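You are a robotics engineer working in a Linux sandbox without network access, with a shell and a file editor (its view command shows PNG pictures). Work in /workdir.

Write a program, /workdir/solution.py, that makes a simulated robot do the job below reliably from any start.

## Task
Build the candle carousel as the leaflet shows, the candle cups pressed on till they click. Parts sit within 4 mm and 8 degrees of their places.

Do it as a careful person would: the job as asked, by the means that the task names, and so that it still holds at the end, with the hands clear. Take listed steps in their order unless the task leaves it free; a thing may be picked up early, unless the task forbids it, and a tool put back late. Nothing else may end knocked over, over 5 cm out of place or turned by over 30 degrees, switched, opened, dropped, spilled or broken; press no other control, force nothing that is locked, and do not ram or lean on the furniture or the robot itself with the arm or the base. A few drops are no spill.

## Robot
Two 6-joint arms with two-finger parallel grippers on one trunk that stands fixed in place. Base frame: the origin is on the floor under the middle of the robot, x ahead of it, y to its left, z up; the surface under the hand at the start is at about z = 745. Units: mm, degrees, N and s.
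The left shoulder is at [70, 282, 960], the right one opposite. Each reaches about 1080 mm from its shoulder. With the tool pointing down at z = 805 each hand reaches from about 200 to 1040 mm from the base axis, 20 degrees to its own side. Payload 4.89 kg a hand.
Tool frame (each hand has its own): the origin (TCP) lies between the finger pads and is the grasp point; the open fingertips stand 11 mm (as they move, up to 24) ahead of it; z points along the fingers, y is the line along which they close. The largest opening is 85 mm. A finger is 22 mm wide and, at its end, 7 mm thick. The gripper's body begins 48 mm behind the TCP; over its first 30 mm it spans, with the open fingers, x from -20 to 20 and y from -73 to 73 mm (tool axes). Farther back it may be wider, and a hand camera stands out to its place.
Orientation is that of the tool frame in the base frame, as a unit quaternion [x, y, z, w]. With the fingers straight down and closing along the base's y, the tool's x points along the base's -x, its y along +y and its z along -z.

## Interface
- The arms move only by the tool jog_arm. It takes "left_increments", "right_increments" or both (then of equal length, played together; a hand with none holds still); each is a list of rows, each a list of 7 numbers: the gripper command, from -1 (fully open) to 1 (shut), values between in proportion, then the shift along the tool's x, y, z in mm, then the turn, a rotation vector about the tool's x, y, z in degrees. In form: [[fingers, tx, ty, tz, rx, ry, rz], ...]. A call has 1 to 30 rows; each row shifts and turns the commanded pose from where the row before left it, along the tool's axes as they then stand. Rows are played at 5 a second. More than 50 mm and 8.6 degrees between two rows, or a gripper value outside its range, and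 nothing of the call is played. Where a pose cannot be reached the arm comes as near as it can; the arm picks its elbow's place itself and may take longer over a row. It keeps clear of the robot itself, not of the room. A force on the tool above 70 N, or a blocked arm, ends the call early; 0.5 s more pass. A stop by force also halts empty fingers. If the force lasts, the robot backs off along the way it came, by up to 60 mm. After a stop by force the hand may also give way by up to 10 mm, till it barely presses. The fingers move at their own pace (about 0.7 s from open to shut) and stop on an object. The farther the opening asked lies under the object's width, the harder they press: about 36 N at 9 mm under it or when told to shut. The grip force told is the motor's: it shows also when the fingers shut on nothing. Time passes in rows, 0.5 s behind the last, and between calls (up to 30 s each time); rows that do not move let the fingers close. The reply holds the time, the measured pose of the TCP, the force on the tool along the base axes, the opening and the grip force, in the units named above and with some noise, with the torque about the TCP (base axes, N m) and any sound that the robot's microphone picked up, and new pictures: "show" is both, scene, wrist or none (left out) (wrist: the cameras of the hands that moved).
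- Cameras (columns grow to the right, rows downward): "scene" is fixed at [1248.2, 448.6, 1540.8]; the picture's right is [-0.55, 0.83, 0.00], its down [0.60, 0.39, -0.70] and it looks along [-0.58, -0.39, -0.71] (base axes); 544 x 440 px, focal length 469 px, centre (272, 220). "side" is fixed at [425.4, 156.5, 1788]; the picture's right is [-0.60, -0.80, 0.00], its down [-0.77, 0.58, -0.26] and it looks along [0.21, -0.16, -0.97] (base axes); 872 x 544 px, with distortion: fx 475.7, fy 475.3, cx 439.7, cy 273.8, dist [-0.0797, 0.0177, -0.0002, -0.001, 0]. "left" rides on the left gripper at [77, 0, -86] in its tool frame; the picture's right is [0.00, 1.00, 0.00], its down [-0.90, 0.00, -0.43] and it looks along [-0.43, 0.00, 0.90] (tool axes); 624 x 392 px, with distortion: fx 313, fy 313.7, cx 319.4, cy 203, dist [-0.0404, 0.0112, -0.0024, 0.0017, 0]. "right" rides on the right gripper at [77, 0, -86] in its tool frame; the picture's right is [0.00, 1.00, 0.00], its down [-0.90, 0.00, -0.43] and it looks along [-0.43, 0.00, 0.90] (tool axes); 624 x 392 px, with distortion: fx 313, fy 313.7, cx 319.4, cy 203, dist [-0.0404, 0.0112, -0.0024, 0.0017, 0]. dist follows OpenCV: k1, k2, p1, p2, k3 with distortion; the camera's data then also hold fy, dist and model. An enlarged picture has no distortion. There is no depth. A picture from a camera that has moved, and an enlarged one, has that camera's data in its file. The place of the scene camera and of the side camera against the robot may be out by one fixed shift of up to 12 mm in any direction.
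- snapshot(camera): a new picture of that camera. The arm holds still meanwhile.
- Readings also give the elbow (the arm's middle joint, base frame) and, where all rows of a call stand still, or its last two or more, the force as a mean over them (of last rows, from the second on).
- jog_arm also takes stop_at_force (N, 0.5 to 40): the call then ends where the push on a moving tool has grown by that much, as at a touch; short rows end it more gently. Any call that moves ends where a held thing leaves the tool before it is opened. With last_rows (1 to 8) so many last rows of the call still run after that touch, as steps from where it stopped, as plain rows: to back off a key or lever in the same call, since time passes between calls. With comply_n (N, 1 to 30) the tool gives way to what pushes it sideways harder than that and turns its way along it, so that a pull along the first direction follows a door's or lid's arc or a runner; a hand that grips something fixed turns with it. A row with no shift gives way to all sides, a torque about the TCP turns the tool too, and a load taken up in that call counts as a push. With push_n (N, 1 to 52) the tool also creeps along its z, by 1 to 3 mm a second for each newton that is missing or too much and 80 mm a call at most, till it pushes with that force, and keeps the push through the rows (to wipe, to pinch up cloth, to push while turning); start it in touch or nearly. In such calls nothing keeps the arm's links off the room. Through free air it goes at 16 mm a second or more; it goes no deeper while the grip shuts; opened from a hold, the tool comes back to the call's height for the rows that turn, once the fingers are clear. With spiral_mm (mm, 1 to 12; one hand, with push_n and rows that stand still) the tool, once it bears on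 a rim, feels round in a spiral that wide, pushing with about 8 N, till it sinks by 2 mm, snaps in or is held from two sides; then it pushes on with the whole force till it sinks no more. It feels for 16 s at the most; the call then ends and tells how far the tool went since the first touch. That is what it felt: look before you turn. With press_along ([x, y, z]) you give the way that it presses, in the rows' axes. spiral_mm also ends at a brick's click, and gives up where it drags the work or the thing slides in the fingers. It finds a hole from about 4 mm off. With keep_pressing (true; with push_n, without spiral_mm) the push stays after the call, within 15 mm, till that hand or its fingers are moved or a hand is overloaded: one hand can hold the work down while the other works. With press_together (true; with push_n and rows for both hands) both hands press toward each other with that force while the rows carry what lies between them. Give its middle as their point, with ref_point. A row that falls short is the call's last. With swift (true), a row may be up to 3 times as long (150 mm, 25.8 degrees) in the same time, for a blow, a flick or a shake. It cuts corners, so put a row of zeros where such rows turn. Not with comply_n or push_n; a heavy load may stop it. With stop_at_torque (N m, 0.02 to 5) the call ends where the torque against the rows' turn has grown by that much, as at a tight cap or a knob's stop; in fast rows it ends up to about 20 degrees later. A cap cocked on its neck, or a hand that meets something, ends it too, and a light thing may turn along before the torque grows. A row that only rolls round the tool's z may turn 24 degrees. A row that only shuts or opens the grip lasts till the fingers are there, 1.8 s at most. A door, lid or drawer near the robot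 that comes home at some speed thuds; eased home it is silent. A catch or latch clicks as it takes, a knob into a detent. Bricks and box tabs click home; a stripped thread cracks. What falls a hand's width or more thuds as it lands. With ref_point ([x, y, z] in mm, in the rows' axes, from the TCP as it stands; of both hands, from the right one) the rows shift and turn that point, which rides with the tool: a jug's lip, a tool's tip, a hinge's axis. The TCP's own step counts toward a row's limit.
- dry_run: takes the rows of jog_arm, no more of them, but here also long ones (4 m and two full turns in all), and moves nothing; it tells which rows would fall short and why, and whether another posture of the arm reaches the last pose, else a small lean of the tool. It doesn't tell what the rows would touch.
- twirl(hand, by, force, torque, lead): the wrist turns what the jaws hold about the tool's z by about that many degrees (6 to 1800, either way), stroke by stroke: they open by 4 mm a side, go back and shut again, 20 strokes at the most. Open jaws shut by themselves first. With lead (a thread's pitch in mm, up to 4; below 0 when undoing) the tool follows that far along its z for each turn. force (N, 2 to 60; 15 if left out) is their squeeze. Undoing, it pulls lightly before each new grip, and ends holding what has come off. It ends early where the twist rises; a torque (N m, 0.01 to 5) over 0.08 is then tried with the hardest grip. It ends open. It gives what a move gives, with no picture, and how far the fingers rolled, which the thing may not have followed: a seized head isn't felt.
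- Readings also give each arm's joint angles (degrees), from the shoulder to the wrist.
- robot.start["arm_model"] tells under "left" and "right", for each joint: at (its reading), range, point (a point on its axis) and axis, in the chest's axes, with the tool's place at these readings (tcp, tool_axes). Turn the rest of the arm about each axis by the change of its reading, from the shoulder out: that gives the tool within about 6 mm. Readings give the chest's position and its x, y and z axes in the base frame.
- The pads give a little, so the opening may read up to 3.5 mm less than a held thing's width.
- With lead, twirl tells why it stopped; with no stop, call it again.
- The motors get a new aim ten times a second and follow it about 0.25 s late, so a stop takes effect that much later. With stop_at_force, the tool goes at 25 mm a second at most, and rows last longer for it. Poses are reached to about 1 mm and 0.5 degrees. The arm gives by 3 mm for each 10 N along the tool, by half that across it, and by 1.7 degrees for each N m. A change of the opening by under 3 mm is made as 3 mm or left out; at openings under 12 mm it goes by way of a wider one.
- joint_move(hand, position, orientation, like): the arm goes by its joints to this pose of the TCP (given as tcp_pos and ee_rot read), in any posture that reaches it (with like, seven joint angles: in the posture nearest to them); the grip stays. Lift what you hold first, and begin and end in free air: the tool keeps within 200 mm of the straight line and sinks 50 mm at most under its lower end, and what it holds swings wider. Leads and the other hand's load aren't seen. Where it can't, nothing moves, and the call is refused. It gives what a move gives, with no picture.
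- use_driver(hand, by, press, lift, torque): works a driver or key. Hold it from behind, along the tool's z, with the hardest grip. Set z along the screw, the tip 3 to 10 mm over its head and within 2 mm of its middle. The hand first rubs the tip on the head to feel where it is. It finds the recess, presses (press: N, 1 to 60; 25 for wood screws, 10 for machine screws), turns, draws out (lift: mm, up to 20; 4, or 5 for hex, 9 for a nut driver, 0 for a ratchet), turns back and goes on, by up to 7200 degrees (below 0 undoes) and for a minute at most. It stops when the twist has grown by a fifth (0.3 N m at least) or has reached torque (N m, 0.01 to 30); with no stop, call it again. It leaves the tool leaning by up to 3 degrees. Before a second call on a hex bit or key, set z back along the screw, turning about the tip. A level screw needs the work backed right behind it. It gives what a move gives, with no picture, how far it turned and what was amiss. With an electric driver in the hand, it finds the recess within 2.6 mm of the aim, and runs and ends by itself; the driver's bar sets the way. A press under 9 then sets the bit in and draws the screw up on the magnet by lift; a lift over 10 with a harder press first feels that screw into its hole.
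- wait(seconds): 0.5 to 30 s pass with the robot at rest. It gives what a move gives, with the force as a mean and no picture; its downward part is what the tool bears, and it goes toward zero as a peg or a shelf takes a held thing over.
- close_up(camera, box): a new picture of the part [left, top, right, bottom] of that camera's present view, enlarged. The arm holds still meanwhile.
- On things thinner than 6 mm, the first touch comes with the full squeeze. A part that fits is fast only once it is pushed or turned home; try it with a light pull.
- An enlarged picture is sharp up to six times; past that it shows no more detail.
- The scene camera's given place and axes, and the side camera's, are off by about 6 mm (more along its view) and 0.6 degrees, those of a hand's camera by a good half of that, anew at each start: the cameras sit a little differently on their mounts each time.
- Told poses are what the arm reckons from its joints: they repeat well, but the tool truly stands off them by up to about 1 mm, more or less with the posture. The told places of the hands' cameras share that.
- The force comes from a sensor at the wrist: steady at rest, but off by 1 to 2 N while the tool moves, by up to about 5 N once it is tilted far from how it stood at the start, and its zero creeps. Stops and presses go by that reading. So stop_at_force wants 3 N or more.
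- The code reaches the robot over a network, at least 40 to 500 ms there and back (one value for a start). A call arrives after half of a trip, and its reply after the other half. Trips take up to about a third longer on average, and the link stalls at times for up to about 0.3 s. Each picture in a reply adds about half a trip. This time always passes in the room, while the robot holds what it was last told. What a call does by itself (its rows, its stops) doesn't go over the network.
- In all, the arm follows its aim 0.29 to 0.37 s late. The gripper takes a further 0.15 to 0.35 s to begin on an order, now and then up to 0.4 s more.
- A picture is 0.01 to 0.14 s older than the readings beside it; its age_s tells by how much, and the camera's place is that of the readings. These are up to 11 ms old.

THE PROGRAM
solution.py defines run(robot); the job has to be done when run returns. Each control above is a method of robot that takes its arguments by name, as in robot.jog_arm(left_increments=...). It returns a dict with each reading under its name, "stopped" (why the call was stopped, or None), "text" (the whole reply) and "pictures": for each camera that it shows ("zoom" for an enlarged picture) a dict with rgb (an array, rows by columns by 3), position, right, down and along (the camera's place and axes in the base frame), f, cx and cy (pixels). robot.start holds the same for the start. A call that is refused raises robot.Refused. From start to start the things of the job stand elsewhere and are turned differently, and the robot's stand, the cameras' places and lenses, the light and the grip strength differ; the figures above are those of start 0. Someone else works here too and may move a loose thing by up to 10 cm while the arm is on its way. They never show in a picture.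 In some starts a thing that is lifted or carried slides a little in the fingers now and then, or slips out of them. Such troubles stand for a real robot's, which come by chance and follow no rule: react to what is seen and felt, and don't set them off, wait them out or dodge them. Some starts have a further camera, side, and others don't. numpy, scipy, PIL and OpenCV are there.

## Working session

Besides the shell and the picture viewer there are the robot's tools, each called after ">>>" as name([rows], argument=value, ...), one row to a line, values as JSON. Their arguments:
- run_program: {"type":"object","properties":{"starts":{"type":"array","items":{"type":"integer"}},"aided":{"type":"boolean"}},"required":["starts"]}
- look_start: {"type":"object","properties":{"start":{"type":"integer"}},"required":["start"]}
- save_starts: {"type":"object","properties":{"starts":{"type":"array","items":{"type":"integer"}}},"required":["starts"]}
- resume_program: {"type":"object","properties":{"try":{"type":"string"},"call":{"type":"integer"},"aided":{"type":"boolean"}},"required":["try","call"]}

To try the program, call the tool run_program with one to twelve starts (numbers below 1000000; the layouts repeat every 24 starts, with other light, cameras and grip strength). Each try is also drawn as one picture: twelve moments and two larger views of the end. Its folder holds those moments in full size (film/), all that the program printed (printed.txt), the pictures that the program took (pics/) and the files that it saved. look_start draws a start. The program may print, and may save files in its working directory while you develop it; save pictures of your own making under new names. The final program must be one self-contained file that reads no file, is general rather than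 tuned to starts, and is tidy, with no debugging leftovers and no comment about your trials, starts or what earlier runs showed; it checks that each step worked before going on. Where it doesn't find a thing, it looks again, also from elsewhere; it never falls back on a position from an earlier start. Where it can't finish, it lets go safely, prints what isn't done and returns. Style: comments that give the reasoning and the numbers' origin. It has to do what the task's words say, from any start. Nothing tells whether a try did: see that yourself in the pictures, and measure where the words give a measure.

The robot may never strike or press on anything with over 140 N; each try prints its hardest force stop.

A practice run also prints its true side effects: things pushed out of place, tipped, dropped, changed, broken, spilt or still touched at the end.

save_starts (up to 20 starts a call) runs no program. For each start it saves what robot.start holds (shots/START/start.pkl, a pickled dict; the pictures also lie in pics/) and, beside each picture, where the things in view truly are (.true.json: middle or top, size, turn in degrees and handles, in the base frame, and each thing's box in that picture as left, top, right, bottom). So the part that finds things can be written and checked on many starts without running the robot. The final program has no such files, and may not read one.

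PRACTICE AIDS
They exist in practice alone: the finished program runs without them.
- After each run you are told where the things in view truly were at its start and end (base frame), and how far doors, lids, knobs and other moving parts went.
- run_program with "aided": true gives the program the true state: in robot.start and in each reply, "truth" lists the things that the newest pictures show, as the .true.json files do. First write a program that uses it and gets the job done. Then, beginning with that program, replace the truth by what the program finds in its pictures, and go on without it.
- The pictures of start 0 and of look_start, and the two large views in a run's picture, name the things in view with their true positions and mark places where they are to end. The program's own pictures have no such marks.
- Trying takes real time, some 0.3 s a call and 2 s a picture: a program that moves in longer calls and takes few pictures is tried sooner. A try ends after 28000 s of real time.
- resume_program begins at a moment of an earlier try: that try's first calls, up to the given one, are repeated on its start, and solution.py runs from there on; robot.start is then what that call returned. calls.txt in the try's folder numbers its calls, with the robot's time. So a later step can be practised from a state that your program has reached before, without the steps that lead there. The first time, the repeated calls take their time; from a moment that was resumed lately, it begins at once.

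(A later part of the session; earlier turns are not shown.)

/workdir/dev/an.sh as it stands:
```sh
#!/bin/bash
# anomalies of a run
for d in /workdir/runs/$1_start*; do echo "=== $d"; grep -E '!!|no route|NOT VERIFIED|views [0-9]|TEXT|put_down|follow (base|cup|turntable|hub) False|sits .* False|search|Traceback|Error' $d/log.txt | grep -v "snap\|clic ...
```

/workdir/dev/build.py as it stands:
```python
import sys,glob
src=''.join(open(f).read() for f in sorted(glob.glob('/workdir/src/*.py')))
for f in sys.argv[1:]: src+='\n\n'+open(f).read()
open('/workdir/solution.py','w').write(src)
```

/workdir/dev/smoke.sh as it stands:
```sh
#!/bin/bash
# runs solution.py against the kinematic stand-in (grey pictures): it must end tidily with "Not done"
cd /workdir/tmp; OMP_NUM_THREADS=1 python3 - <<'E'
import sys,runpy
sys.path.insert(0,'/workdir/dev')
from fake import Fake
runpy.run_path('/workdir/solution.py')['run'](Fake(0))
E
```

```bash
cd /workdir && cat src/i_plan.py
```

```text
# ---------------------------------------------------------------------------------------------
# Choosing a grasp that serves both to take a part and to put it somewhere.
# ---------------------------------------------------------------------------------------------

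# The turns about its z axis that leave a part as it was; round parts are tried every 15 degrees.
SPINS = {kind: np.arange(0, 360, {**PEG_PERIOD, "vane": 360}.get(kind, 15)) for kind in KIT}
# The widest stretch of a round part that the pads can get at: its diameter, and from and to which height.
BANDS = {"cup": (21, 7.5, 21), "spindle": (5, 30, 137), "turntable": (18, 6, 23), "tree": (21.8, 12, 20),
         "candle": (13.8, 1, 46), "hub": (19.8, 6, 23.5), "finial": (18, 0.7, 11)}
# Where else a part may be taken, the best place first.
OTHER_HEIGHTS = {"spindle": (10, 50, 125), "tree": (4, 30), "candle": (3, 44)}
BITE_SPOTS = {kind: np.outer([(low + high) / 2, *OTHER_HEIGHTS.get(kind, ())], Z)
              for kind, (_, low, high) in BANDS.items()}
BITE_SPOTS["vane"] = np.array([(0, 0, 7.5), (22, 0, 8), (48, 0, 8)])
STEEPEST = 80.0  # the tool's greatest tilt from upright; beyond it the wrist comes down to the table


class Grasp:
    """hold: the part's pose in the tool's frame. Grasps of a family differ only in where the pads lie."""

    def __init__(self, hold, width, opening, cost=0.0, family=0, rough=False):
        self.hold, self.width, self.opening, self.cost, self.family = hold, width, opening, cost, family
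        self.pitch, self.rough = angle_between(hold[:3, 2], -Z), rough
        # Shut farther than this, the fingers are empty. The pads give by 3.5 mm; in a rough grasp a part may twist.
        self.narrowest = min(width - 3.7, 5.0 if rough else np.inf)


def grip_sites(kind):
    """Rows (frame with y along the line of closing, width, the points that pads can bear on, pitches)."""
    if kind == "vane":  # The block's sides; its ends, with one fingertip just short of the blade; its top and bottom.
        return [(shift(7.5 * Z) @ turn(X, roll) @ turn(Z, yaw + side), width,
                 np.array(corners(np.arange(-x, x + 1), [0], np.arange(-z, z + 1))), range(-180, 180, 15))
                for roll, yaw, width, x, z in ((0, 0, 11.1, 7, 7), (0, 90, 15.1, 5, 7), (90, 0, 15, 7, 5))
                for side in (0, 180)]
    width, low, high = BANDS[kind]
    line = np.array(corners([0], [0], np.arange(low, high + 0.1)))
    if kind not in PEG_PERIOD:
        return [(np.eye(4), width, line, range(-90, 91, 15))]
    # A disc is taken by its boss, or by its 6 mm rim if it lies upside down.
    rim = np.array(corners(np.arange(-2, 3), [0], np.arange(-6, 7)))
    return [(np.eye(4), width, line, range(-45, 46, 15)),
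            *((shift([40, 0, 3]) @ turn(Y, 90) @ turn(Z, side), 6, rim, [0]) for side in (-90, 90))]


def pad_places(points, width, patch, rot):
    """A few ways to lay the pads on a patch at one pitch, as (shift in the tool's frame, cost).

    The cost falls as the pads cover more. Besides the best way, there are those that
    give up some of it to keep the fingertips back from whatever the part lies on.
    """
    tip, patch, points = fingertip(width), move(rot, patch), move(rot, points)
    shifts = np.array(corners(np.arange(-10 - patch[:, 0].max(), 10 - patch[:, 0].min()), [0],
                              tip - np.arange(patch[:, 2].min() + 2, patch[:, 2].max() + 12)))
    shifts = shifts[::len(shifts) // 1500 + 1]
    x, _, z = (patch + shifts[:, None]).transpose(2, 0, 1)
    covered = np.clip(np.minimum.reduce([11 - np.abs(x), tip - 0.5 - z, z - tip + 38]) / 3, 0, 1)
    size = covered.sum(1) ** (0.5 if len(patch) > 120 else 1)
    costs = 24 / np.clip(size, 1, 22) + 0.04 * np.abs(np.sum(covered * x, 1) / (covered.sum(1) + 1e-6))
    # Nothing that stands out beyond the patch may lie under a pad, and nothing may reach the palm.
    proud = points[np.abs(np.abs(points[:, 1]) - width / 2 - 8.5) < 8]
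    x, _, z = (proud + shifts[:, None]).transpose(2, 0, 1)
    costs[np.any((np.abs(x) < 12) & (z < tip + 1), 1) | (size < 4.5)] = np.inf
    x, _, z = (points[::5] + shifts[:, None]).transpose(2, 0, 1)
    costs[np.any((np.abs(x) < 26) & (z < -40), 1)] = np.inf
    ahead = [side for side in move(rot, [X, -X, Z, -Z]) if side[2] > 0.1]
    # To stand up a part whose band is under 15 mm long, the fingers have to clear both its side and its foot.
    if len(patch) < 15 and abs(rot[2, 2]) < 0.6:
        ahead += list(move(rot, [np.sign(rot[2, 0]) * X * share - Z for share in (0, 1)]))
    chosen = {int(np.argmin(costs - weight * shifts @ side))
              for side in ahead for weight in (0.01, 0.12, 0.25, 0.45, 0.65, 1)}
    return [(shifts[k], costs[k]) for k in sorted(chosen) if np.isfinite(costs[k])]


@functools.lru_cache(None)
def grasps(kind):
    """All grasps of a kind of part. At no pitch the fingers come straight down on it."""
    shape, found, family = SHAPES[kind], [], 0
    for frame, width, patch, pitches in grip_sites(kind):
        for pitch, spin in itertools.product(pitches, range(0, PEG_PERIOD.get(kind, 15), 15)):
            family += 1
            rot, own = turn(Y, 180 + pitch), inv(frame) @ turn(Z, spin)
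            steep = 0.4 * min(abs(pitch) / 45, 1.5) ** 2
            for at, cost in pad_places(move(own, shape.points), width, patch, rot):
                hold = shift(at) @ rot @ own
                for opening in (round(width + 13), round(width + 7)):
                    if gripper(opening).distance(move(hold, shape.points)).min() > 1:
                        unseen = 0.6 * (move(hold, shape.middle)[0] > 18)  # A blade under the camera is out of view.
                        found.append(Grasp(hold, width, opening, cost + steep + unseen, family))
    return found


def seating_grasps(kind):
    """A cup is pressed on hard, and under that load a leaning arm would give way sideways."""
    return [grasp for grasp in grasps(kind) if kind != "cup" or grasp.pitch < 20]


def crowding(gaps, least=TIGHTEST):
    """The cost of working with so little room."""
    return np.where(gaps < least, np.inf, np.maximum(5.5 - gaps, 0) ** 2 / 10)


def bites(points, places):
    """For each place (x, z) of the fingertips: the least and the greatest y of the points between the pads,
    and how far the hold is from square, as the tangent of the friction angle that it needs.

    That angle is the slant of the line between the two contacts, or of a face that the rim of a pad comes down on.
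    """
    x, y, z = points.T
    depth = np.minimum(11 - np.abs(x - places[:, :1]), places[:, 1:] - z)
    sides, contacts, slopes = [], [], []
    for sign in (-1, 1):
        inner, actual, outer = (np.where(depth > margin, sign * y, -99).max(1) for margin in (2, 0, -1.5))
        near = (depth > 0) & (sign * y > actual[:, None] - 0.7)
        contacts.append([[np.where(near, way * v, -99).max(1) for way in (1, -1)] for v in (x, z)])
        sides.append(sign * actual)
        slopes.append((outer - inner) / 3.5)
    apart = np.maximum(-(np.array(contacts[0]) + np.array(contacts[1])[:, ::-1]).min(1), 0)
    width = sides[1] - sides[0]
    return *sides, np.where(width > 1, np.maximum(norm(apart.T) / np.maximum(width, 1), np.max(slopes, 0)), np.inf)


def rough_grasps(room, arm, part, random):
    """Grasps that take a part as it lies, by whatever corners the hand can get at. They serve only to move it."""
    toward, spots = heading(part.centre - arm.kin.shoulder), BITE_SPOTS[part.kind]
    points = move(part.pose, part.shape.points[::len(part.shape.points) // 1200 + 1])
    places = np.array(corners(np.arange(-8, 9, 4), np.arange(-2, 9, 2)))
    rows, tools = [], []
    for family, ((aside, tilt), yaw, spot) in enumerate(itertools.product(
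            [(0, 0), *corners(range(0, 360, 45), (13, 27)), (0, 42)], range(0, 180, 15), spots)):
        frame = shift(move(part.pose, spot)) @ leaning(toward + aside, tilt, yaw + random.uniform(0, 15))
        local = move(inv(frame), points)
        low, high, slant = bites(local[np.abs(local[:, 0]) < 21], places)
        for k in np.flatnonzero((slant < 0.62) & (high - low < 64)):  # A candle may be taken by its two ends.
            width = high[k] - low[k]
            tip = frame @ shift([places[k, 0], (low[k] + high[k]) / 2, places[k, 1] - fingertip(width)])
            cost = 4 + 4 * slant[k] + 0.05 * abs(places[k, 0]) + 0.15 * (8 - places[k, 1]) + norm(spot - spots[0]) / 15
            cost += max(width - 36, 0) / 5
            for side, slack in itertools.product((0, 180), (12, 6)):
                tools.append(tip @ turn(Z, side))
                rows.append((width, 2 * np.ceil((width + slack) / 2), cost, 2 * family + side // 180))
    widths, openings, costs, families = np.reshape(rows, (-1, 4)).T
    tools, gaps = np.reshape(tools, (-1, 4, 4)), (openings - widths) / 2
    near = np.vstack([move(thing.pose, thing.shape.points) for thing in room.things(part)])
    near = near[norm(near - part.centre) < 70][::3]
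    good = room.elbow_room(arm, tools) > MARGIN
    for opening in np.unique(openings):
        for some in np.array_split(np.flatnonzero(good & (openings == opening)), 10):
            hand = fingers(int(opening))
            to_ground = room.ground.nearest(move_each(tools[some], hand.points[::3]), 6) + GROUND_GRACE
            to_things = hand.nearest(move_each(inv(tools[some]), np.vstack([near, points[::6]])), 6)
            gaps[some] = np.min([gaps[some], to_ground, to_things], 0)
    totals = np.where(good, costs + crowding(gaps), np.inf)
    order = np.argsort(totals)[:np.isfinite(totals).sum()]
    best = order[np.sort(np.unique(families[order], return_index=True)[1])][:200]
    return [Grasp(inv(tools[k]) @ part.pose, widths[k], int(openings[k]), costs[k], -1 - families[k], rough=True)
            for k in best]


def squared(kind, hold, planned, width):
    """What has become of a rough hold: the pads' distance tells whether the part has twisted to lie flat on them."""
    closing, centre = hold[1, :3], move(hold, BITE_SPOTS[kind][0])
    frame, flat, *_ = min(grip_sites(kind),
                          key=lambda site: angle_between(site[0][:3, 1], closing) + 20 * abs(site[1] - width))
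    if abs(width - planned) < abs(width - flat):
        return hold
    face = frame[:3, 1] if kind == "vane" else closing * [1, 1, 0]
    return shift(centre * [1, 0, 1]) @ swing(hold[:3, :3] @ face, Y) @ shift(-centre) @ hold


def strain(room, arm, tools):
    """What tool poses cost. An upright tool, a bent elbow and a wrist near its middle leave room for corrections."""
    q = arm.kin.solve(tools)[0]
    costs = (0.3 * (angle_between(tools[:, :3, 2], -Z) / 45) ** 2 + np.maximum(35 - q[:, 2], 0) / 20
             + np.maximum(np.abs(q[:, 4] - 90) - 50, 0) / 12
             + 0.3 * np.abs(q[:, 5]) / 180 + np.maximum(np.abs(q[:, 5]) - 160, 0) / 10)
    return np.where(room.elbow_room(arm, tools) > MARGIN, costs + arm.shyness(tools), np.inf)


class Stance:
    """A tool pose with a part at a target, and the straight moves from there into free air, loaded and open."""

    def __init__(self, grasp, target, tool, lift, retreat):
        self.grasp, self.target, self.tool, self.lift, self.retreat = grasp, target, tool, lift, retreat

    def allows(self, room, arm, tool):
        """Whether a corrected pose is near enough to do without new planning. It isn't once the part has slid.

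        Each degree moves the forearm by 5 mm, so its room is checked again.
        """
        change = offset(tool, self.tool)
        return norm(change[:3]) < 5 and np.degrees(norm(change[3:])) < 5 and room.elbow_room(arm, tool[None])[0] > 6


class Stances:
    """For each grasp, the tool poses that have a part at any of some targets, and their costs.

    Costs start from what is quick to tell and only rise, so the slow tests are run on the cheapest alone.
    """

    def __init__(self, room, arm, part, options, targets, penalties=0.0, drop=0.0, least=TIGHTEST):
        """drop: from how high over the mat the part may be let go, where a finger would be under it."""
        self.room, self.arm, self.part, self.options, self.least = room, arm, part, options, least
        self.spins = len(SPINS[part.kind])
        # A part that has fallen into the carousel may have to come out from under a disc.
        self.slants = (0, 0.6, 2.5) if targets[0] is part.pose and room.from_axis(part.centre) < 110 else (0,)
        self.poses = np.array([t @ turn(Z, a) for t in targets for a in SPINS[part.kind]])
        self.hands = inv([grasp.hold for grasp in options])
        size = len(options), len(self.poses)
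        self.raised, self.gaps, self.costs = np.zeros(size), np.full(size, -99.0), np.full(size, np.inf)
        for g, grasp in enumerate(options):
            ks = np.flatnonzero(angle_between(self.poses[:, :3, :3] @ self.hands[g, :3, 2], -Z) < STEEPEST)
            outline = move_each(self.tools(g, ks), gripper(grasp.opening).corners)
            lowest = outline[..., 2].min(1) - room.mat[2, 3]
            self.raised[g, ks] = up = np.clip(2 - lowest, 0, drop)
            # Nor may the hand hang below the table's edge, where its camera would see nothing.
            gaps = np.minimum(room.ground.nearest(outline + up[:, None, None] * Z, 6), lowest + up + MAT_THICKNESS)
            self.gaps[g, ks] = np.minimum(gaps + GROUND_GRACE, (grasp.opening - grasp.width) / 2)
        pairs = np.argwhere(self.gaps >= least)
        for batch in np.array_split(pairs, len(pairs) // 5000 + 1):  # All at once, they may take a gigabyte.
            self.costs[tuple(batch.T)] = strain(room, arm, self.tools(*batch.T))
        self.costs += np.repeat(np.broadcast_to(penalties, len(targets)), self.spins) + self.raised / 4
        self.totals = self.costs + crowding(self.gaps, least)
        self.tested, self.found = np.zeros(size, bool), {}

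    def tools(self, g, k):
        """The tool's poses with grasps g and the part at poses k."""
        tools = self.poses[k] @ self.hands[g]
        tools[..., 2, 3] += self.raised[g, k]
        return tools

    def settle(self, g):
        """The cheapest stance with one grasp if it has passed all tests; else runs the next test and gives None."""
        room, arm, part, grasp = self.room, self.arm, self.part, self.options[g]
        k = int(self.totals[g].argmin())
        if (g, k) in self.found:
            return self.found[g, k]
        others = room.things(part)
        if not self.tested[g, k]:
            untested = np.isfinite(self.totals[g]) & ~self.tested[g]
            some = [i for i in np.argsort(self.totals[g]) if untested[i]][:10]
            self.tested[g, some] = True
            gap = room.gaps(arm, self.tools(g, some), grasp.opening, things=others)
        else:
            some, tool = k, self.tools(g, k)
            there = Thing(part.kind, part.shape, tool @ grasp.hold)
            touching = [thing for thing in others if there.touches(thing)]
            gap, outward = -99.0, unit((there.centre - room.base.centre) * [1, 1, 0])
            for slant in self.slants:
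                if gap < self.least:
                    lift, gap = room.shaft(arm, tool, unit(Z + slant * outward), grasp.width, others,
                                           (part, grasp.hold), touching, self.least)
            retreat, open_gap = None, -99.0
            # Open fingers leave in the plane of their pads: as steeply as that allows, or else backward.
            for way, things in ((unit(Z - tool[2, 1] * tool[:3, 1]), others + [there]), (-tool[:3, 2], others)):
                if gap >= self.least > open_gap:
                    retreat, open_gap = room.shaft(arm, tool, way, grasp.opening, things, least=self.least)
            gap = min(gap, open_gap)
            self.found[g, k] = Stance(grasp, k // self.spins, tool, lift, retreat)
        self.gaps[g, some] = np.minimum(self.gaps[g, some], gap)
        self.totals[g] = self.costs[g] + crowding(self.gaps[g], self.least)
        return None


def cheapest(ends, limit=np.inf):
    """The cost and the stances of the best grasp for all these ends of a move, or None if it is over the limit."""
    options = ends[0].options
    own, families = np.array([g.cost for g in options]), np.array([g.family for g in options])
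    weary = np.zeros(len(options))
    for _ in range(700):
        totals = own + sum(end.totals.min(1) for end in ends)
        g = int(np.argmin(np.where(totals < limit, totals + weary, np.inf)))
        if not totals[g] < limit:
            break
        stances = list(itertools.takewhile(bool, (end.settle(g) for end in ends)))
        if len(stances) == len(ends):
            return totals[g], stances
        # A grasp that holds up is tested to the end. Like grasps fail alike, so other families get a turn first.
        weary[families == families[g]] += 0.03
        weary[g] = max(weary[g] - 0.15, -0.5)
    return None


def plan_move(room, part, options, handicaps, *targets):
    """(arm, stance for taking, stance for putting) to get a part to one of the targets, or None."""
    best, limit = None, np.inf
    for arm, handicap in sorted(handicaps.items(), key=lambda item: item[1]):
        hopeful = np.isfinite(Stances(room, arm, part, options, [part.pose]).totals).any(1)
        some = list(itertools.compress(options, hopeful))
        result = some and cheapest([Stances(room, arm, part, some, [part.pose]),
                                    Stances(room, arm, part, some, *targets)], limit - handicap)
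        if result:
            best, limit = (arm, *result[1]), result[0] + handicap
    return best


def free_spots(room, part, rest):
    """Up to eight spots on the mat with room for a part that rests in this way, each with its cost."""
    grid = move(room.mat, corners(np.arange(-120, 81, 20), np.arange(-380, 381, 20), [0]))
    taken = np.vstack([move(thing.pose, thing.shape.points[::7]) for thing in room.things(part)])
    free = np.array([norm(taken[:, :2] - spot[:2]).min() for spot in grid])
    away = room.from_axis(grid)
    costs = (np.maximum(60 - free, 0) / 15 + np.abs(away - 220) / 200 + norm(grid - part.centre) / 250
             + np.maximum(150 - room.from_edge(grid), 0) / 40 + 2 * sum(norm(grid - spot) < 60 for spot in room.tried))
    footprint = norm(move(rest, part.shape.corners - part.shape.middle)[:, :2]).max()
    costs[(free < footprint + 8) | (away < 150)] = np.inf
    spots = []
    while np.isfinite(costs).any() and len(spots) < 8:
        spots.append((grid[costs.argmin()], costs.min()))
        costs[norm(grid - spots[-1][0]) < 70] = np.inf
    return spots


def lay_bys(part, rest, spots):
    """For each spot, the poses of a part that rests on it in this way, turned to every side if that matters."""
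    lowest = move(rest, part.shape.corners)[:, 2].min()
    lying = shift(-move(rest, part.shape.middle) * [1, 1, 0] - lowest * Z) @ rest
    yaws = np.arange(0, 360, 30) if part.kind in (*PEG_PERIOD, "vane") or rest[2, 2] < 1 else [0]
    return np.array([[shift(spot) @ turn(Z, yaw) @ lying for yaw in yaws] for spot in spots])


def shove_merit(room, part, points, stroke):
    """The room that a part gains by a stroke, less what stands in its way. 2 mm up, it is clear of what bears it."""
    slid = points + 2 * Z + np.linspace(0, 1, 9)[:, None, None] * stroke
    gaps = [thing.shape.nearest(move(inv(thing.pose), slid), 20) for thing in room.things(part)]
    gaps = np.min([*gaps, room.leaflet.nearest(slid, 20), room.ground.nearest(slid, 20) + 18], 0)
    end = part.centre + stroke
    freedom = np.minimum([room.from_axis(end), room.from_edge(end), *room.leaflet.distance(end[None])], [130, 120, 80])
    return gaps[-1] + 4 * min(gaps.min() - min(gaps[0], 0), 0) + freedom.sum() / 3


def plan_shove(room, arms, part, random):
    """(arm, tool pose, way in, stroke) for the shut fingertips to push a part toward open ground, or None."""
    others, points = room.things(part), move(part.pose, part.shape.points[::len(part.shape.points) // 500 + 1])
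    taken = np.vstack([move(thing.pose, thing.shape.points[::3]) for thing in others])
    taken = taken[norm(taken - part.centre) < part.shape.radius + 110]
    strokes = [ring(length, a) for length, a in corners((20, 35, 50), range(0, 360, 20))]
    strokes.sort(key=lambda stroke: random.uniform(0, 5) - shove_merit(room, part, points, stroke))
    for stroke, arm in itertools.product(strokes[:30], arms):
        ahead = (points - part.centre) @ unit(stroke)
        back = points[np.argmin(ahead + norm(points - part.centre - np.outer(ahead, unit(stroke))))]
        # Hands at random, upright or leaning, with their tips just behind the part and deep enough to catch it.
        draws = random.uniform((-18, -7, -6, 0, -10, 0), (-8, 7, 1, 360, 60, 360), (600, 6))
        frame = shift(back) @ turn(Z, heading(stroke))
        tools = np.array([frame @ shift(tip) @ leaning(azimuth, max(tilt, 0), yaw)
                          for *tip, azimuth, tilt, yaw in draws]) @ shift(-fingertip(0) * Z)
        tools = tools[np.argsort(tools[:, 2, 3] * 0.2 + tools[:, 2, 2] + np.abs(draws[:, 1]) / 10)]
        for share, near in ((0, np.vstack([taken, points])), (1, taken), (0.5, taken)):
            moved = shift(share * stroke) @ tools
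            free = fingers(0).nearest(move_each(inv(moved), near), 2) > TIGHTEST
            tips = move_each(moved, fingers(0).corners)
            free &= np.minimum(room.ground.nearest(tips, 2) + GROUND_GRACE, room.leaflet.nearest(tips, 2)) > TIGHTEST
            tools = tools[free & (room.elbow_room(arm, moved) > MARGIN)]
        for tool in tools[:12]:
            path = np.array([shift(share * stroke) @ tool for share in np.linspace(0, 1, 11)])
            if room.gaps(arm, path, 0, things=others).min() >= TIGHTEST:
                way, gap = room.shaft(arm, tool, -tool[:3, 2], 0, room.things())
                if gap >= TIGHTEST:
                    return arm, tool, way, stroke
    return None
```

```bash
cd /workdir && export OMP_NUM_THREADS=1 OPENBLAS_NUM_THREADS=1 && python3 dev/build.py dev/trace.py && dev/smoke.sh 2>&1 | tail -3; awk 'length>120' src/*.py; rm -rf tmp/src_037; cp -r src tmp/src_037; df -h /workdir | tail -1; du -sh runs
```

```text
Not done, as no hand camera gets a clear view of the base. Not in the carousel: 3 x cup, 1 x spindle, 1 x turntable, 3 x tree, 3 x candle, 1 x hub, 6 x vane, 1 x finial.
/dev/vda        252G   16G   66G  19% /
14G	runs
```

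>>> run_program(starts=[2419,2418,2400,2404,2405,2411,2423,2414,2406,2415], aided=true)

```text
start 2419: the program ran to its end; ended at 1576 s after 757 calls; force stops 0; side effects: none; picture: runs/037_start2419/film.png
truly, at the start (base frame, mm): chime candle middle [852.0, 340.0, 782.0], turned 33.0 degrees; chime candle middle [747.0, 398.0, 782.0], turned -95.0 degrees; chime candle middle [948.0, 130.0, 773.0], turned 58.0 degrees; spindle middle [766.0, -144.0, 824.0], turned -90.0 degrees; turntable middle [662.0, 371.0, 766.0], turned 68.0 degrees; fir tree middle [673.0, -96.0, 778.0], turned -167.0 degrees; fir tree middle [951.0, -255.0, 769.0], turned -170.0 degrees; fir tree middle [863.0, -394.0, 778.0], turned 40.0 degrees; fan hub middle [724.0, -318.0, 770.0], turned 103.0 degrees; fan vane middle [715.0, 146.0, 765.0], turned 150.0 degrees; fan vane middle [852.0, 247.0, 764.0], turned -110.0 degrees; fan vane middle [949.0, 205.0, 754.0], turned -101.0 degrees; fan vane middle [864.0, -160.0, 771.0], turned 0.0 degrees; fan vane middle [777.0, -212.0, 760.0], turned -42.0 degrees; fan vane middle [875.0, -324.0, 760.0], turned 177.0 degrees; finial middle [645.0, -239.0, 770.0], turned 172.0 degrees
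truly, at the end (base frame, mm): chime candle middle [884.0, -15.0, 809.0], turned -17.0 degrees; chime candle middle [774.0, 50.0, 809.0], turned -72.0 degrees; chime candle middle [773.0, -79.0, 809.0], turned -6.0 degrees; spindle middle [812.0, -15.0, 842.0], turned -84.0 degrees; turntable middle [811.0, -15.0, 812.0], turned 31.0 degrees; fir tree middle [828.0, 14.0, 830.0], turned -145.0 degrees; fir tree middle [779.0, -15.0, 831.0], turned -175.0 degrees; fir tree middle [829.0, -43.0, 830.0], turned 22.0 degrees; fan hub middle [813.0, -16.0, 910.0], turned 31.0 degrees; fan vane middle [812.0, 50.0, 908.0], turned 91.0 degrees; fan vane middle [755.0, 16.0, 908.0], turned 151.0 degrees; fan vane middle [756.0, -50.0, 907.0], turned -149.0 degrees; fan vane middle [871.0, -48.0, 906.0], turned -29.0 degrees; fan vane middle [870.0, 18.0, 907.0], turned 31.0 degrees; fan vane middle [814.0, -82.0, 906.0], turned -89.0 degrees; finial middle [813.0, -16.0, 934.0], turned -170.0 degrees
Setback: the base is not as it was.
The carousel is built.

start 2418: the program ran to its end; ended at 1597 s after 793 calls; force stops 0; side effects: none; picture: runs/037_start2418/film.png
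truly, at the start (base frame, mm): chime candle middle [936.0, 180.0, 782.0], turned -88.0 degrees; chime candle middle [783.0, 215.0, 782.0], turned 71.0 degrees; chime candle middle [633.0, 377.0, 773.0], turned 6.0 degrees; spindle middle [766.0, -144.0, 824.0], turned -90.0 degrees; turntable middle [683.0, 149.0, 766.0], turned -176.0 degrees; fir tree middle [631.0, 70.0, 769.0], turned 33.0 degrees; fir tree middle [697.0, -344.0, 778.0], turned 24.0 degrees; fir tree middle [904.0, -380.0, 778.0], turned 73.0 degrees; fan hub middle [754.0, -433.0, 770.0], turned 76.0 degrees; fan vane middle [873.0, 141.0, 760.0], turned 55.0 degrees; fan vane middle [865.0, 263.0, 765.0], turned 130.0 degrees; fan vane middle [957.0, 255.0, 756.0], turned -116.0 degrees; fan vane middle [848.0, -175.0, 762.0], turned 20.0 degrees; fan vane middle [633.0, -302.0, 753.0], turned -83.0 degrees; fan vane middle [970.0, -296.0, 756.0], turned -89.0 degrees; finial middle [735.0, -185.0, 770.0], turned 175.0 degrees
truly, at the end (base frame, mm): chime candle middle [883.0, -10.0, 809.0], turned -99.0 degrees; chime candle middle [773.0, 54.0, 809.0], turned 56.0 degrees; chime candle middle [772.0, -74.0, 809.0], turned -39.0 degrees; spindle middle [811.0, -10.0, 842.0], turned -78.0 degrees; turntable middle [810.0, -10.0, 812.0], turned 154.0 degrees; fir tree middle [825.0, 20.0, 830.0], turned -53.0 degrees; fir tree middle [778.0, -12.0, 831.0], turned 43.0 degrees; fir tree middle [829.0, -37.0, 830.0], turned 32.0 degrees; fan hub middle [812.0, -9.0, 910.0], turned 152.0 degrees; fan vane middle [754.0, 22.0, 908.0], turned 152.0 degrees; fan vane middle [810.0, 57.0, 907.0], turned 92.0 degrees; fan vane middle [756.0, -44.0, 907.0], turned -148.0 degrees; fan vane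 middle [868.0, 25.0, 907.0], turned 32.0 degrees; fan vane middle [814.0, -75.0, 906.0], turned -88.0 degrees; fan vane middle [870.0, -41.0, 906.0], turned -28.0 degrees; finial middle [813.0, -10.0, 934.0], turned -175.0 degrees
Setback: a vane has slipped out of the fingers.
The carousel is built.

start 2400: the program ran to its end; ended at 1441 s after 789 calls; force stops 0; side effects: none; picture: runs/037_start2400/film.png
truly, at the start (base frame, mm): chime candle middle [674.0, 168.0, 782.0], turned 9.0 degrees; chime candle middle [900.0, 334.0, 782.0], turned -55.0 degrees; chime candle middle [683.0, 40.0, 782.0], turned -28.0 degrees; spindle middle [766.0, -144.0, 824.0], turned -90.0 degrees; turntable middle [714.0, 368.0, 766.0], turned 1.0 degrees; fir tree middle [811.0, -132.0, 778.0], turned 150.0 degrees; fir tree middle [885.0, -389.0, 778.0], turned 55.0 degrees; fir tree middle [796.0, -387.0, 778.0], turned -24.0 degrees; fan hub middle [648.0, -320.0, 770.0], turned 89.0 degrees; fan vane middle [904.0, 160.0, 760.0], turned 88.0 degrees; fan vane middle [818.0, 203.0, 765.0], turned -25.0 degrees; fan vane middle [826.0, 338.0, 760.0], turned 159.0 degrees; fan vane middle [864.0, -231.0, 771.0], turned -2.0 degrees; fan vane middle [880.0, -301.0, 760.0], turned -59.0 degrees; fan vane middle [961.0, -178.0, 751.0], turned -89.0 degrees; finial middle [886.0, -166.0, 770.0], turned -107.0 degrees
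truly, at the end (base frame, mm): chime candle middle [776.0, -74.0, 809.0], turned -8.0 degrees; chime candle middle [775.0, 55.0, 809.0], turned -72.0 degrees; chime candle middle [886.0, -9.0, 809.0], turned -34.0 degrees; spindle middle [813.0, -9.0, 842.0], turned -79.0 degrees; turntable middle [813.0, -9.0, 812.0], turned -89.0 degrees; fir tree middle [830.0, -38.0, 830.0], turned 176.0 degrees; fir tree middle [829.0, 20.0, 830.0], turned 109.0 degrees; fir tree middle [780.0, -9.0, 831.0], turned 2.0 degrees; fan hub middle [815.0, -9.0, 910.0], turned 30.0 degrees; fan vane middle [757.0, -42.0, 908.0], turned -150.0 degrees; fan vane middle [815.0, 57.0, 906.0], turned 90.0 degrees; fan vane middle [758.0, 24.0, 908.0], turned 150.0 degrees; fan vane middle [872.0, -42.0, 906.0], turned -30.0 degrees; fan vane middle [814.0, -75.0, 907.0], turned -90.0 degrees; fan vane middle [872.0, 24.0, 906.0], turned 30.0 degrees; finial middle [815.0, -9.0, 934.0], turned -98.0 degrees
The carousel is built.

start 2404: the program ran to its end; ended at 1435 s after 795 calls; force stops 0; side effects: none; picture: runs/037_start2404/film.png
truly, at the start (base frame, mm): chime candle middle [644.0, -70.0, 782.0], turned 61.0 degrees; chime candle middle [645.0, -180.0, 782.0], turned -88.0 degrees; chime candle middle [838.0, 196.0, 782.0], turned 28.0 degrees; spindle middle [766.0, -244.0, 824.0], turned -90.0 degrees; turntable middle [681.0, 260.0, 766.0], turned 140.0 degrees; fir tree middle [681.0, -156.0, 778.0], turned -5.0 degrees; fir tree middle [657.0, -299.0, 778.0], turned -143.0 degrees; fir tree middle [874.0, -487.0, 778.0], turned 68.0 degrees; fan hub middle [768.0, -336.0, 770.0], turned -173.0 degrees; fan vane middle [847.0, 91.0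, 760.0], turned -132.0 degrees; fan vane middle [897.0, 272.0, 760.0], turned 18.0 degrees; fan vane middle [805.0, 264.0, 760.0], turned 121.0 degrees; fan vane middle [889.0, -304.0, 760.0], turned 64.0 degrees; fan vane middle [970.0, -411.0, 751.0], turned -69.0 degrees; fan vane middle [801.0, -531.0, 757.0], turned -111.0 degrees; finial middle [720.0, -522.0, 770.0], turned 32.0 degrees
truly, at the end (base frame, mm): chime candle middle [884.0, -110.0, 809.0], turned 18.0 degrees; chime candle middle [773.0, -46.0, 809.0], turned -113.0 degrees; chime candle middle [773.0, -174.0, 809.0], turned -73.0 degrees; spindle middle [811.0, -110.0, 842.0], turned -76.0 degrees; turntable middle [811.0, -110.0, 812.0], turned 26.0 degrees; fir tree middle [778.0, -108.0, 831.0], turned -9.0 degrees; fir tree middle [830.0, -82.0, 830.0], turned -102.0 degrees; fir tree middle [826.0, -139.0, 830.0], turned 32.0 degrees; fan hub middle [813.0, -109.0, 910.0], turned -88.0 degrees; fan vane middle [756.0, -144.0, 907.0], turned -148.0 degrees; fan vane middle [811.0, -43.0, 907.0], turned 92.0 degrees; fan vane middle [754.0, -78.0, 906.0], turned 152.0 degrees; fan vane middle [869.0, -74.0, 907.0], turned 32.0 degrees; fan vane middle [815.0, -175.0, 907.0], turned -88.0 degrees; fan vane middle [871.0, -140.0, 907.0], turned -28.0 degrees; finial middle [813.0, -109.0, 934.0], turned 69.0 degrees
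The carousel is built.

start 2405: the program ran to its end; ended at 1401 s after 743 calls; force stops 0; side effects: none; picture: runs/037_start2405/film.png
truly, at the start (base frame, mm): chime candle middle [939.0, 137.0, 782.0], turned 38.0 degrees; chime candle middle [973.0, 304.0, 752.0], turned -90.0 degrees; chime candle middle [931.0, 17.0, 782.0], turned 91.0 degrees; spindle middle [766.0, -144.0, 824.0], turned -90.0 degrees; turntable middle [759.0, 374.0, 766.0], turned 146.0 degrees; fir tree middle [664.0, -144.0, 778.0], turned -135.0 degrees; fir tree middle [655.0, -244.0, 778.0], turned 42.0 degrees; fir tree middle [788.0, -295.0, 778.0], turned -3.0 degrees; fan hub middle [706.0, -370.0, 770.0], turned 100.0 degrees; fan vane middle [888.0, 184.0, 760.0], turned 5.0 degrees; fan vane middle [896.0, 228.0, 760.0], turned -178.0 degrees; fan vane middle [888.0, 329.0, 760.0], turned -56.0 degrees; fan vane middle [864.0, -160.0, 771.0], turned 0.0 degrees; fan vane middle [917.0, -271.0, 760.0], turned 169.0 degrees; fan vane middle [841.0, -400.0, 760.0], turned -28.0 degrees; finial middle [914.0, -325.0, 770.0], turned 5.0 degrees
truly, at the end (base frame, mm): chime candle middle [774.0, 53.0, 809.0], turned -94.0 degrees; chime candle middle [774.0, -75.0, 809.0], turned -149.0 degrees; chime candle middle [884.0, -11.0, 809.0], turned 146.0 degrees; spindle middle [812.0, -10.0, 842.0], turned -80.0 degrees; turntable middle [812.0, -10.0, 812.0], turned 30.0 degrees; fir tree middle [828.0, 18.0, 830.0], turned -115.0 degrees; fir tree middle [828.0, -39.0, 830.0], turned 2.0 degrees; fir tree middle [779.0, -10.0, 831.0], turned 9.0 degrees; fan hub middle [813.0, -10.0, 910.0], turned 32.0 degrees; fan vane middle [811.0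, 56.0, 907.0], turned 92.0 degrees; fan vane middle [755.0, 21.0, 907.0], turned 152.0 degrees; fan vane middle [757.0, -45.0, 906.0], turned -148.0 degrees; fan vane middle [872.0, -41.0, 907.0], turned -28.0 degrees; fan vane middle [816.0, -76.0, 906.0], turned -88.0 degrees; fan vane middle [869.0, 25.0, 907.0], turned 32.0 degrees; finial middle [814.0, -10.0, 934.0], turned 18.0 degrees
The carousel is built.

start 2411: the program ran to its end; ended at 1633 s after 829 calls; force stops 0; side effects: none; picture: runs/037_start2411/film.png
truly, at the start (base frame, mm): chime candle middle [812.0, 196.0, 782.0], turned 78.0 degrees; chime candle middle [675.0, 2.0, 782.0], turned -116.0 degrees; chime candle middle [954.0, 232.0, 773.0], turned -15.0 degrees; spindle middle [766.0, -144.0, 824.0], turned -90.0 degrees; turntable middle [888.0, 336.0, 766.0], turned -89.0 degrees; fir tree middle [675.0, -43.0, 778.0], turned 75.0 degrees; fir tree middle [677.0, -267.0, 778.0], turned -135.0 degrees; fir tree middle [817.0, -393.0, 778.0], turned 10.0 degrees; fan hub middle [687.0, -400.0, 770.0], turned -39.0 degrees; fan vane middle [700.0, 410.0, 760.0], turned 6.0 degrees; fan vane middle [892.0, 235.0, 760.0], turned 44.0 degrees; fan vane middle [661.0, 154.0, 759.0], turned 165.0 degrees; fan vane middle [848.0, -168.0, 764.0], turned 15.0 degrees; fan vane middle [921.0, -236.0, 759.0], turned -19.0 degrees; fan vane middle [881.0, -349.0, 760.0], turned -112.0 degrees; finial middle [674.0, -172.0, 770.0], turned -11.0 degrees
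truly, at the end (base frame, mm): chime candle middle [775.0, 55.0, 809.0], turned 64.0 degrees; chime candle middle [885.0, -10.0, 809.0], turned -125.0 degrees; chime candle middle [774.0, -73.0, 809.0], turned -46.0 degrees; spindle middle [813.0, -9.0, 842.0], turned -95.0 degrees; turntable middle [812.0, -9.0, 812.0], turned -93.0 degrees; fir tree middle [831.0, 18.0, 830.0], turned 158.0 degrees; fir tree middle [828.0, -39.0, 830.0], turned -169.0 degrees; fir tree middle [780.0, -8.0, 831.0], turned 38.0 degrees; fan hub middle [814.0, -9.0, 910.0], turned -90.0 degrees; fan vane middle [757.0, -41.0, 906.0], turned -150.0 degrees; fan vane middle [815.0, 57.0, 907.0], turned 90.0 degrees; fan vane middle [757.0, 25.0, 907.0], turned 150.0 degrees; fan vane middle [871.0, -42.0, 906.0], turned -30.0 degrees; fan vane middle [871.0, 24.0, 907.0], turned 30.0 degrees; fan vane middle [814.0, -75.0, 906.0], turned -90.0 degrees; finial middle [814.0, -9.0, 934.0], turned 14.0 degrees
Setback: the fingers have not shut squarely on a cup.
Setback: a cup has slipped out of the fingers.
Setback: a vane has slipped out of the fingers.
The carousel is built.

start 2423: the program ran to its end; ended at 1478 s after 780 calls; force stops 0; side effects: none; picture: runs/037_start2423/film.png
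truly, at the start (base frame, mm): chime candle middle [934.0, -96.0, 782.0], turned 12.0 degrees; chime candle middle [768.0, 226.0, 782.0], turned 101.0 degrees; chime candle middle [973.0, 181.0, 752.0], turned 90.0 degrees; spindle middle [766.0, -194.0, 824.0], turned -90.0 degrees; turntable middle [702.0, 344.0, 766.0], turned 6.0 degrees; fir tree middle [689.0, -162.0, 778.0], turned 127.0 degrees; fir tree middle [929.0, -212.0, 778.0], turned -154.0 degrees; fir tree middle [869.0, -274.0, 778.0], turned -159.0 degrees; fan hub middle [661.0, -305.0, 770.0], turned -157.0 degrees; fan vane middle [956.0, 243.0, 753.0], turned -99.0 degrees; fan vane middle [822.0, 185.0, 760.0], turned 60.0 degrees; fan vane middle [824.0, 286.0, 760.0], turned 130.0 degrees; fan vane middle [864.0, -210.0, 771.0], turned 0.0 degrees; fan vane middle [839.0, -433.0, 760.0], turned -61.0 degrees; fan vane middle [832.0, -333.0, 762.0], turned 167.0 degrees; finial middle [916.0, -285.0, 770.0], turned 65.0 degrees
truly, at the end (base frame, mm): chime candle middle [886.0, -59.0, 809.0], turned 18.0 degrees; chime candle middle [775.0, 3.0, 809.0], turned 90.0 degrees; chime candle middle [776.0, -124.0, 809.0], turned 116.0 degrees; spindle middle [814.0, -59.0, 842.0], turned -78.0 degrees; turntable middle [813.0, -60.0, 812.0], turned -90.0 degrees; fir tree middle [781.0, -59.0, 831.0], turned 136.0 degrees; fir tree middle [830.0, -31.0, 830.0], turned -125.0 degrees; fir tree middle [830.0, -88.0, 830.0], turned 163.0 degrees; fan hub middle [815.0, -59.0, 910.0], turned 152.0 degrees; fan vane middle [759.0, -93.0, 908.0], turned -148.0 degrees; fan vane middle [817.0, -125.0, 907.0], turned -88.0 degrees; fan vane middle [757.0, -27.0, 907.0], turned 152.0 degrees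; fan vane middle [871.0, -24.0, 906.0], turned 32.0 degrees; fan vane middle [873.0, -90.0, 906.0], turned -28.0 degrees; fan vane middle [813.0, 7.0, 906.0], turned 92.0 degrees; finial middle [815.0, -59.0, 934.0], turned 85.0 degrees
The carousel is built.

start 2414: the program ran to its end; ended at 1546 s after 795 calls; force stops 0; side effects: none; picture: runs/037_start2414/film.png
truly, at the start (base frame, mm): chime candle middle [647.0, 27.0, 782.0], turned -112.0 degrees; chime candle middle [671.0, -88.0, 782.0], turned 45.0 degrees; chime candle middle [667.0, -44.0, 782.0], turned 61.0 degrees; spindle middle [766.0, -144.0, 824.0], turned -90.0 degrees; turntable middle [648.0, 304.0, 766.0], turned -75.0 degrees; fir tree middle [971.0, -63.0, 756.0], turned -87.0 degrees; fir tree middle [939.0, -349.0, 778.0], turned -123.0 degrees; fir tree middle [708.0, -279.0, 778.0], turned -36.0 degrees; fan hub middle [670.0, -419.0, 770.0], turned -79.0 degrees; fan vane middle [812.0, 144.0, 762.0], turned 50.0 degrees; fan vane middle [864.0, 210.0, 771.0], turned 0.0 degrees; fan vane middle [865.0, 295.0, 760.0], turned 117.0 degrees; fan vane middle [827.0, -238.0, 766.0], turned -26.0 degrees; fan vane middle [658.0, -237.0, 760.0], turned 91.0 degrees; fan vane middle [799.0, -391.0, 760.0], turned 126.0 degrees; finial middle [975.0, -287.0, 754.0], turned -97.0 degrees
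truly, at the end (base frame, mm): chime candle middle [775.0, 54.0, 809.0], turned -104.0 degrees; chime candle middle [775.0, -74.0, 809.0], turned 40.0 degrees; chime candle middle [885.0, -10.0, 810.0], turned 13.0 degrees; spindle middle [813.0, -9.0, 842.0], turned -97.0 degrees; turntable middle [813.0, -9.0, 812.0], turned -91.0 degrees; fir tree middle [780.0, -9.0, 831.0], turned -28.0 degrees; fir tree middle [830.0, 19.0, 830.0], turned -70.0 degrees; fir tree middle [830.0, -38.0, 830.0], turned 74.0 degrees; fan hub middle [815.0, -9.0, 910.0], turned 30.0 degrees; fan vane middle [758.0, 24.0, 907.0], turned 150.0 degrees; fan vane middle [815.0, 57.0, 906.0], turned 90.0 degrees; fan vane middle [757.0, -42.0, 908.0], turned -150.0 degrees; fan vane middle [872.0, -42.0, 906.0], turned -30.0 degrees; fan vane middle [872.0, 24.0, 906.0], turned 30.0 degrees; fan vane middle [814.0, -75.0, 907.0], turned -90.0 degrees; finial middle [815.0, -9.0, 934.0], turned -87.0 degrees
Setback: a finial is no longer where it was.
The carousel is built.

start 2406: the program ran to its end; ended at 1335 s after 727 calls; force stops 0; side effects: none; picture: runs/037_start2406/film.png
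truly, at the start (base frame, mm): chime candle middle [917.0, -278.0, 782.0], turned 159.0 degrees; chime candle middle [763.0, -584.0, 773.0], turned -43.0 degrees; chime candle middle [904.0, -197.0, 782.0], turned 24.0 degrees; spindle middle [511.0, -573.0, 824.0], turned -135.0 degrees; turntable middle [810.0, -201.0, 766.0], turned -135.0 degrees; fir tree middle [415.0, -493.0, 778.0], turned -100.0 degrees; fir tree middle [611.0, -710.0, 778.0], turned -172.0 degrees; fir tree middle [478.0, -839.0, 778.0], turned -43.0 degrees; fan hub middle [299.0, -681.0, 770.0], turned -173.0 degrees; fan vane middle [556.0, -350.0, 760.0], turned 47.0 degrees; fan vane middle [710.0, -379.0, 765.0], turned 81.0 degrees; fan vane middle [836.0, -406.0, 765.0], turned -42.0 degrees; fan vane middle [418.0, -723.0, 760.0], turned -121.0 degrees; fan vane middle [540.0, -686.0, 760.0], turned -94.0 degrees; fan vane middle [535.0, -811.0, 756.0], turned -152.0 degrees; finial middle [448.0, -541.0, 770.0], turned -156.0 degrees
truly, at the end (base frame, mm): chime candle middle [661.0, -434.0, 809.0], turned -176.0 degrees; chime candle middle [567.0, -521.0, 809.0], turned -30.0 degrees; chime candle middle [690.0, -559.0, 809.0], turned 1.0 degrees; spindle middle [641.0, -505.0, 842.0], turned -118.0 degrees; turntable middle [640.0, -505.0, 812.0], turned -138.0 degrees; fir tree middle [673.0, -498.0, 830.0], turned -76.0 degrees; fir tree middle [618.0, -481.0, 831.0], turned -155.0 degrees; fir tree middle [631.0, -536.0, 831.0], turned -108.0 degrees; fan hub middle [642.0, -504.0, 910.0], turned -138.0 degrees; fan vane middle [593.0, -548.0, 908.0], turned -138.0 degrees; fan vane middle [691.0, -461.0, 906.0], turned 42.0 degrees; fan vane middle [705.0, -525.0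, 906.0], turned -18.0 degrees; fan vane middle [629.0, -440.0, 907.0], turned 102.0 degrees; fan vane middle [655.0, -569.0, 907.0], turned -78.0 degrees; fan vane middle [579.0, -484.0, 908.0], turned 162.0 degrees; finial middle [643.0, -504.0, 934.0], turned -132.0 degrees
Setback: the base is not as it was.
The carousel is built.

start 2415: the program ran to its end; ended at 1386 s after 780 calls; force stops 0; side effects: none; picture: runs/037_start2415/film.png
truly, at the start (base frame, mm): chime candle middle [686.0, 162.0, 782.0], turned -87.0 degrees; chime candle middle [683.0, 125.0, 782.0], turned -138.0 degrees; chime candle middle [915.0, 334.0, 782.0], turned 162.0 degrees; spindle middle [766.0, -144.0, 824.0], turned -90.0 degrees; turntable middle [686.0, 390.0, 766.0], turned 48.0 degrees; fir tree middle [660.0, -144.0, 778.0], turned -41.0 degrees; fir tree middle [938.0, -216.0, 778.0], turned 179.0 degrees; fir tree middle [999.0, -260.0, 755.0], turned -83.0 degrees; fan hub middle [743.0, -354.0, 770.0], turned -10.0 degrees; fan vane middle [756.0, 200.0, 765.0], turned 17.0 degrees; fan vane middle [825.0, 366.0, 760.0], turned -86.0 degrees; fan vane middle [864.0, 280.0, 771.0], turned 0.0 degrees; fan vane middle [857.0, -415.0, 759.0], turned -98.0 degrees; fan vane middle [636.0, -239.0, 758.0], turned -106.0 degrees; fan vane middle [861.0, -315.0, 762.0], turned 108.0 degrees; finial middle [792.0, -190.0, 770.0], turned -67.0 degrees
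truly, at the end (base frame, mm): chime candle middle [775.0, 55.0, 809.0], turned -95.0 degrees; chime candle middle [886.0, -9.0, 809.0], turned 154.0 degrees; chime candle middle [775.0, -74.0, 809.0], turned 133.0 degrees; spindle middle [813.0, -9.0, 842.0], turned -93.0 degrees; turntable middle [813.0, -9.0, 812.0], turned 30.0 degrees; fir tree middle [830.0, 19.0, 830.0], turned -16.0 degrees; fir tree middle [829.0, -38.0, 830.0], turned -59.0 degrees; fir tree middle [780.0, -9.0, 831.0], turned -95.0 degrees; fan hub middle [814.0, -9.0, 910.0], turned -90.0 degrees; fan vane middle [757.0, -42.0, 907.0], turned -150.0 degrees; fan vane middle [757.0, 24.0, 906.0], turned 151.0 degrees; fan vane middle [814.0, 57.0, 906.0], turned 90.0 degrees; fan vane middle [871.0, 25.0, 906.0], turned 30.0 degrees; fan vane middle [815.0, -75.0, 908.0], turned -90.0 degrees; fan vane middle [872.0, -41.0, 907.0], turned -30.0 degrees; finial middle [814.0, -8.0, 934.0], turned -60.0 degrees
The carousel is built.
```

```bash
cd /workdir && dev/an.sh 037 170 14; for d in runs/037_start*; do echo $d $(grep -E "verified (vane|candle)" $d/log.txt | grep -oE "tilt [-0-9.]+" | awk '{printf "%s ", $2}'); done
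```

```text
=== /workdir/runs/037_start2400
  331   90  > put_down d015 call 171
  604  117   no route right [ 903.5 -144.   949.2][  69.4 -165.8   -2.4] -> [840.5  14.3 906.9][  69.4 -165.9   -2.4] d041
  604  117   views 1 of 2
 1029  169  > put_down d083 call 578
 1083  179  > put_down d088 call 599
 1441  254  END real 2526 MB 407
=== /workdir/runs/037_start2404
    0    2   no route left [ 522.9  200.9 1047.6][  0.2 180.    0.4] -> [ 423.5  350.9 1080. ][ 16.9 179.2   0. ] d001
    0    2   no route left [ 522.9  200.9 1047.6][  0.2 180.    0.4] -> [ 423.5  350.9 1020. ][ 16.9 179.2   0. ] d002
   54    4   no route left [777.1 -85.7 941.7][ 54.4 171.5   0. ] -> [ 423.5  350.9 1080. ][ 16.9 179.2   0. ] d003
   54    4   no route left [777.1 -85.7 941.7][ 54.4 171.5   0. ] -> [ 423.5  350.9 1020. ][ 16.9 179.2   0. ] d004
  306   85  > put_down d019 call 170
  358   97  > put_down d024 call 194
  422  101   no route left [ 768.8 -170.7  855.6][ 63.7 153.1  -8.1] -> [ 423.5  350.8 1080. ][ 16.9 179.2   0. ] d032
  422  101   no route left [ 768.8 -170.7  855.6][ 63.7 153.1  -8.1] -> [ 423.5  350.8 1020. ][ 16.9 179.2   0. ] d033
  533  111   no route left [ 805.8 -110.1  884.2][ -1.  149.9   0.2] -> [ 423.5  350.8 1080. ][ 16.9 179.2   0. ] d043
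  533  111   no route left [ 805.8 -110.1  884.2][ -1.  149.9   0.2] -> [ 423.5  350.8 1020. ][ 16.9 179.2   0. ] d044
  846  146   no route left [ 769.6 -172.8  878.1][ 21.6 164.1  -3.1] -> [ 423.5  350.8 1080. ][ 16.9 179.2   0. ] d075
  846  146   no route left [ 769.6 -172.8  878.1][ 21.6 164.1  -3.1] -> [ 423.5  350.8 1020. ][ 16.9 179.2   0. ] d076
 1101  181  > put_down d103 call 639
 1140  185   no route left [843.3 137.5 887. ][155.8  61.3 -34.5] -> [ 423.5  350.8 1080. ][ 16.9 179.2   0. ] d108
 1435  251  END real 2470 MB 390
=== /workdir/runs/037_start2405
  797  129  > put_down d055 call 431
 1401  231  END real 2438 MB 383
=== /workdir/runs/037_start2406
  334   79   follow base False [0. 0. 0. 0. 0. 0.] yaw 0 d021
  334   79   !! Setback the base is not as it was
 1151  182  > put_down d096 call 647
 1335  230  END real 2278 MB 429
=== /workdir/runs/037_start2411
  289   77   !! Setback the fingers have not shut squarely on a cup
  322   80      TEXT stopped in row 7 (left hand): the held thing left the tool; the commanded pose is now the measured one
  323   80   !! Setback a cup has slipped out of the fingers
  434   97  > put_down d021 call 214
 1187  173  > put_down d088 call 617
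 1437  209  > put_down d110 call 743
 1441  209      TEXT stopped in row 11 (left hand): the held thing left the tool; the commanded pose is now the measured one
 1443  209   !! Setback a vane has slipped out of the fingers
 1633  254  END real 2655 MB 400
=== /workdir/runs/037_start2414
  522  107  > put_down d030 call 274
 1343  218   !! Setback a finial is no longer where it was
 1385  229  > put_down d107 call 729
 1435  245  > put_down d112 call 750
 1546  276  END real 2529 MB 393
=== /workdir/runs/037_start2415
  584  125  > put_down d040 call 332
  930  164  > put_down d077 call 540
 1150  199  > put_down d099 call 663
 1386  253  END real 2466 MB 391
=== /workdir/runs/037_start2418
 1001  163  > put_down d072 call 527
 1277  203  > put_down d094 call 653
 1280  204      TEXT stopped in row 5 (left hand): the held thing left the tool; the commanded pose is now the measured one
 1282  204   !! Setback a vane has slipped out of the fingers
 1378  219  > put_down d104 call 706
 1596  267  END real 2571 MB 380
=== /workdir/runs/037_start2419
  430   70   follow base False [0. 0. 0. 0. 0. 0.] yaw 0 d021
  430   70   !! Setback the base is not as it was
  441   71    follow base False [0. 0. 0. 0. 0. 0.] yaw 0 d022
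 1354  172  > put_down d096 call 669
 1550  215   sits candle False [-1.3 -1.5 -2.3][-0.5  0.3  0. ]
 1576  218  END real 2644 MB 383
=== /workdir/runs/037_start2423
  782  137  > put_down d055 call 421
 1285  196  > put_down d099 call 692
 1478  241  END real 2509 MB 381
runs/037_start2400 0 1 2 7 6 6 5 4 2
runs/037_start2404 1 0 0 6 5 5 6 4 3
runs/037_start2405 0 0 0 6 7 6 4 2 4
runs/037_start2406 1 0 1 6 6 6 4 4 2
runs/037_start2411 0 0 0 6 6 6 5 3 3
runs/037_start2414 2 0 0 6 6 6 5 4 2
runs/037_start2415 0 0 0 6 7 5 6 3 4
runs/037_start2418 0 0 0 6 6 6 6 4 3
runs/037_start2419 0 1 0 6 6 6 4 3 5 0
runs/037_start2423 0 0 0 7 7 6 5 4 3
```

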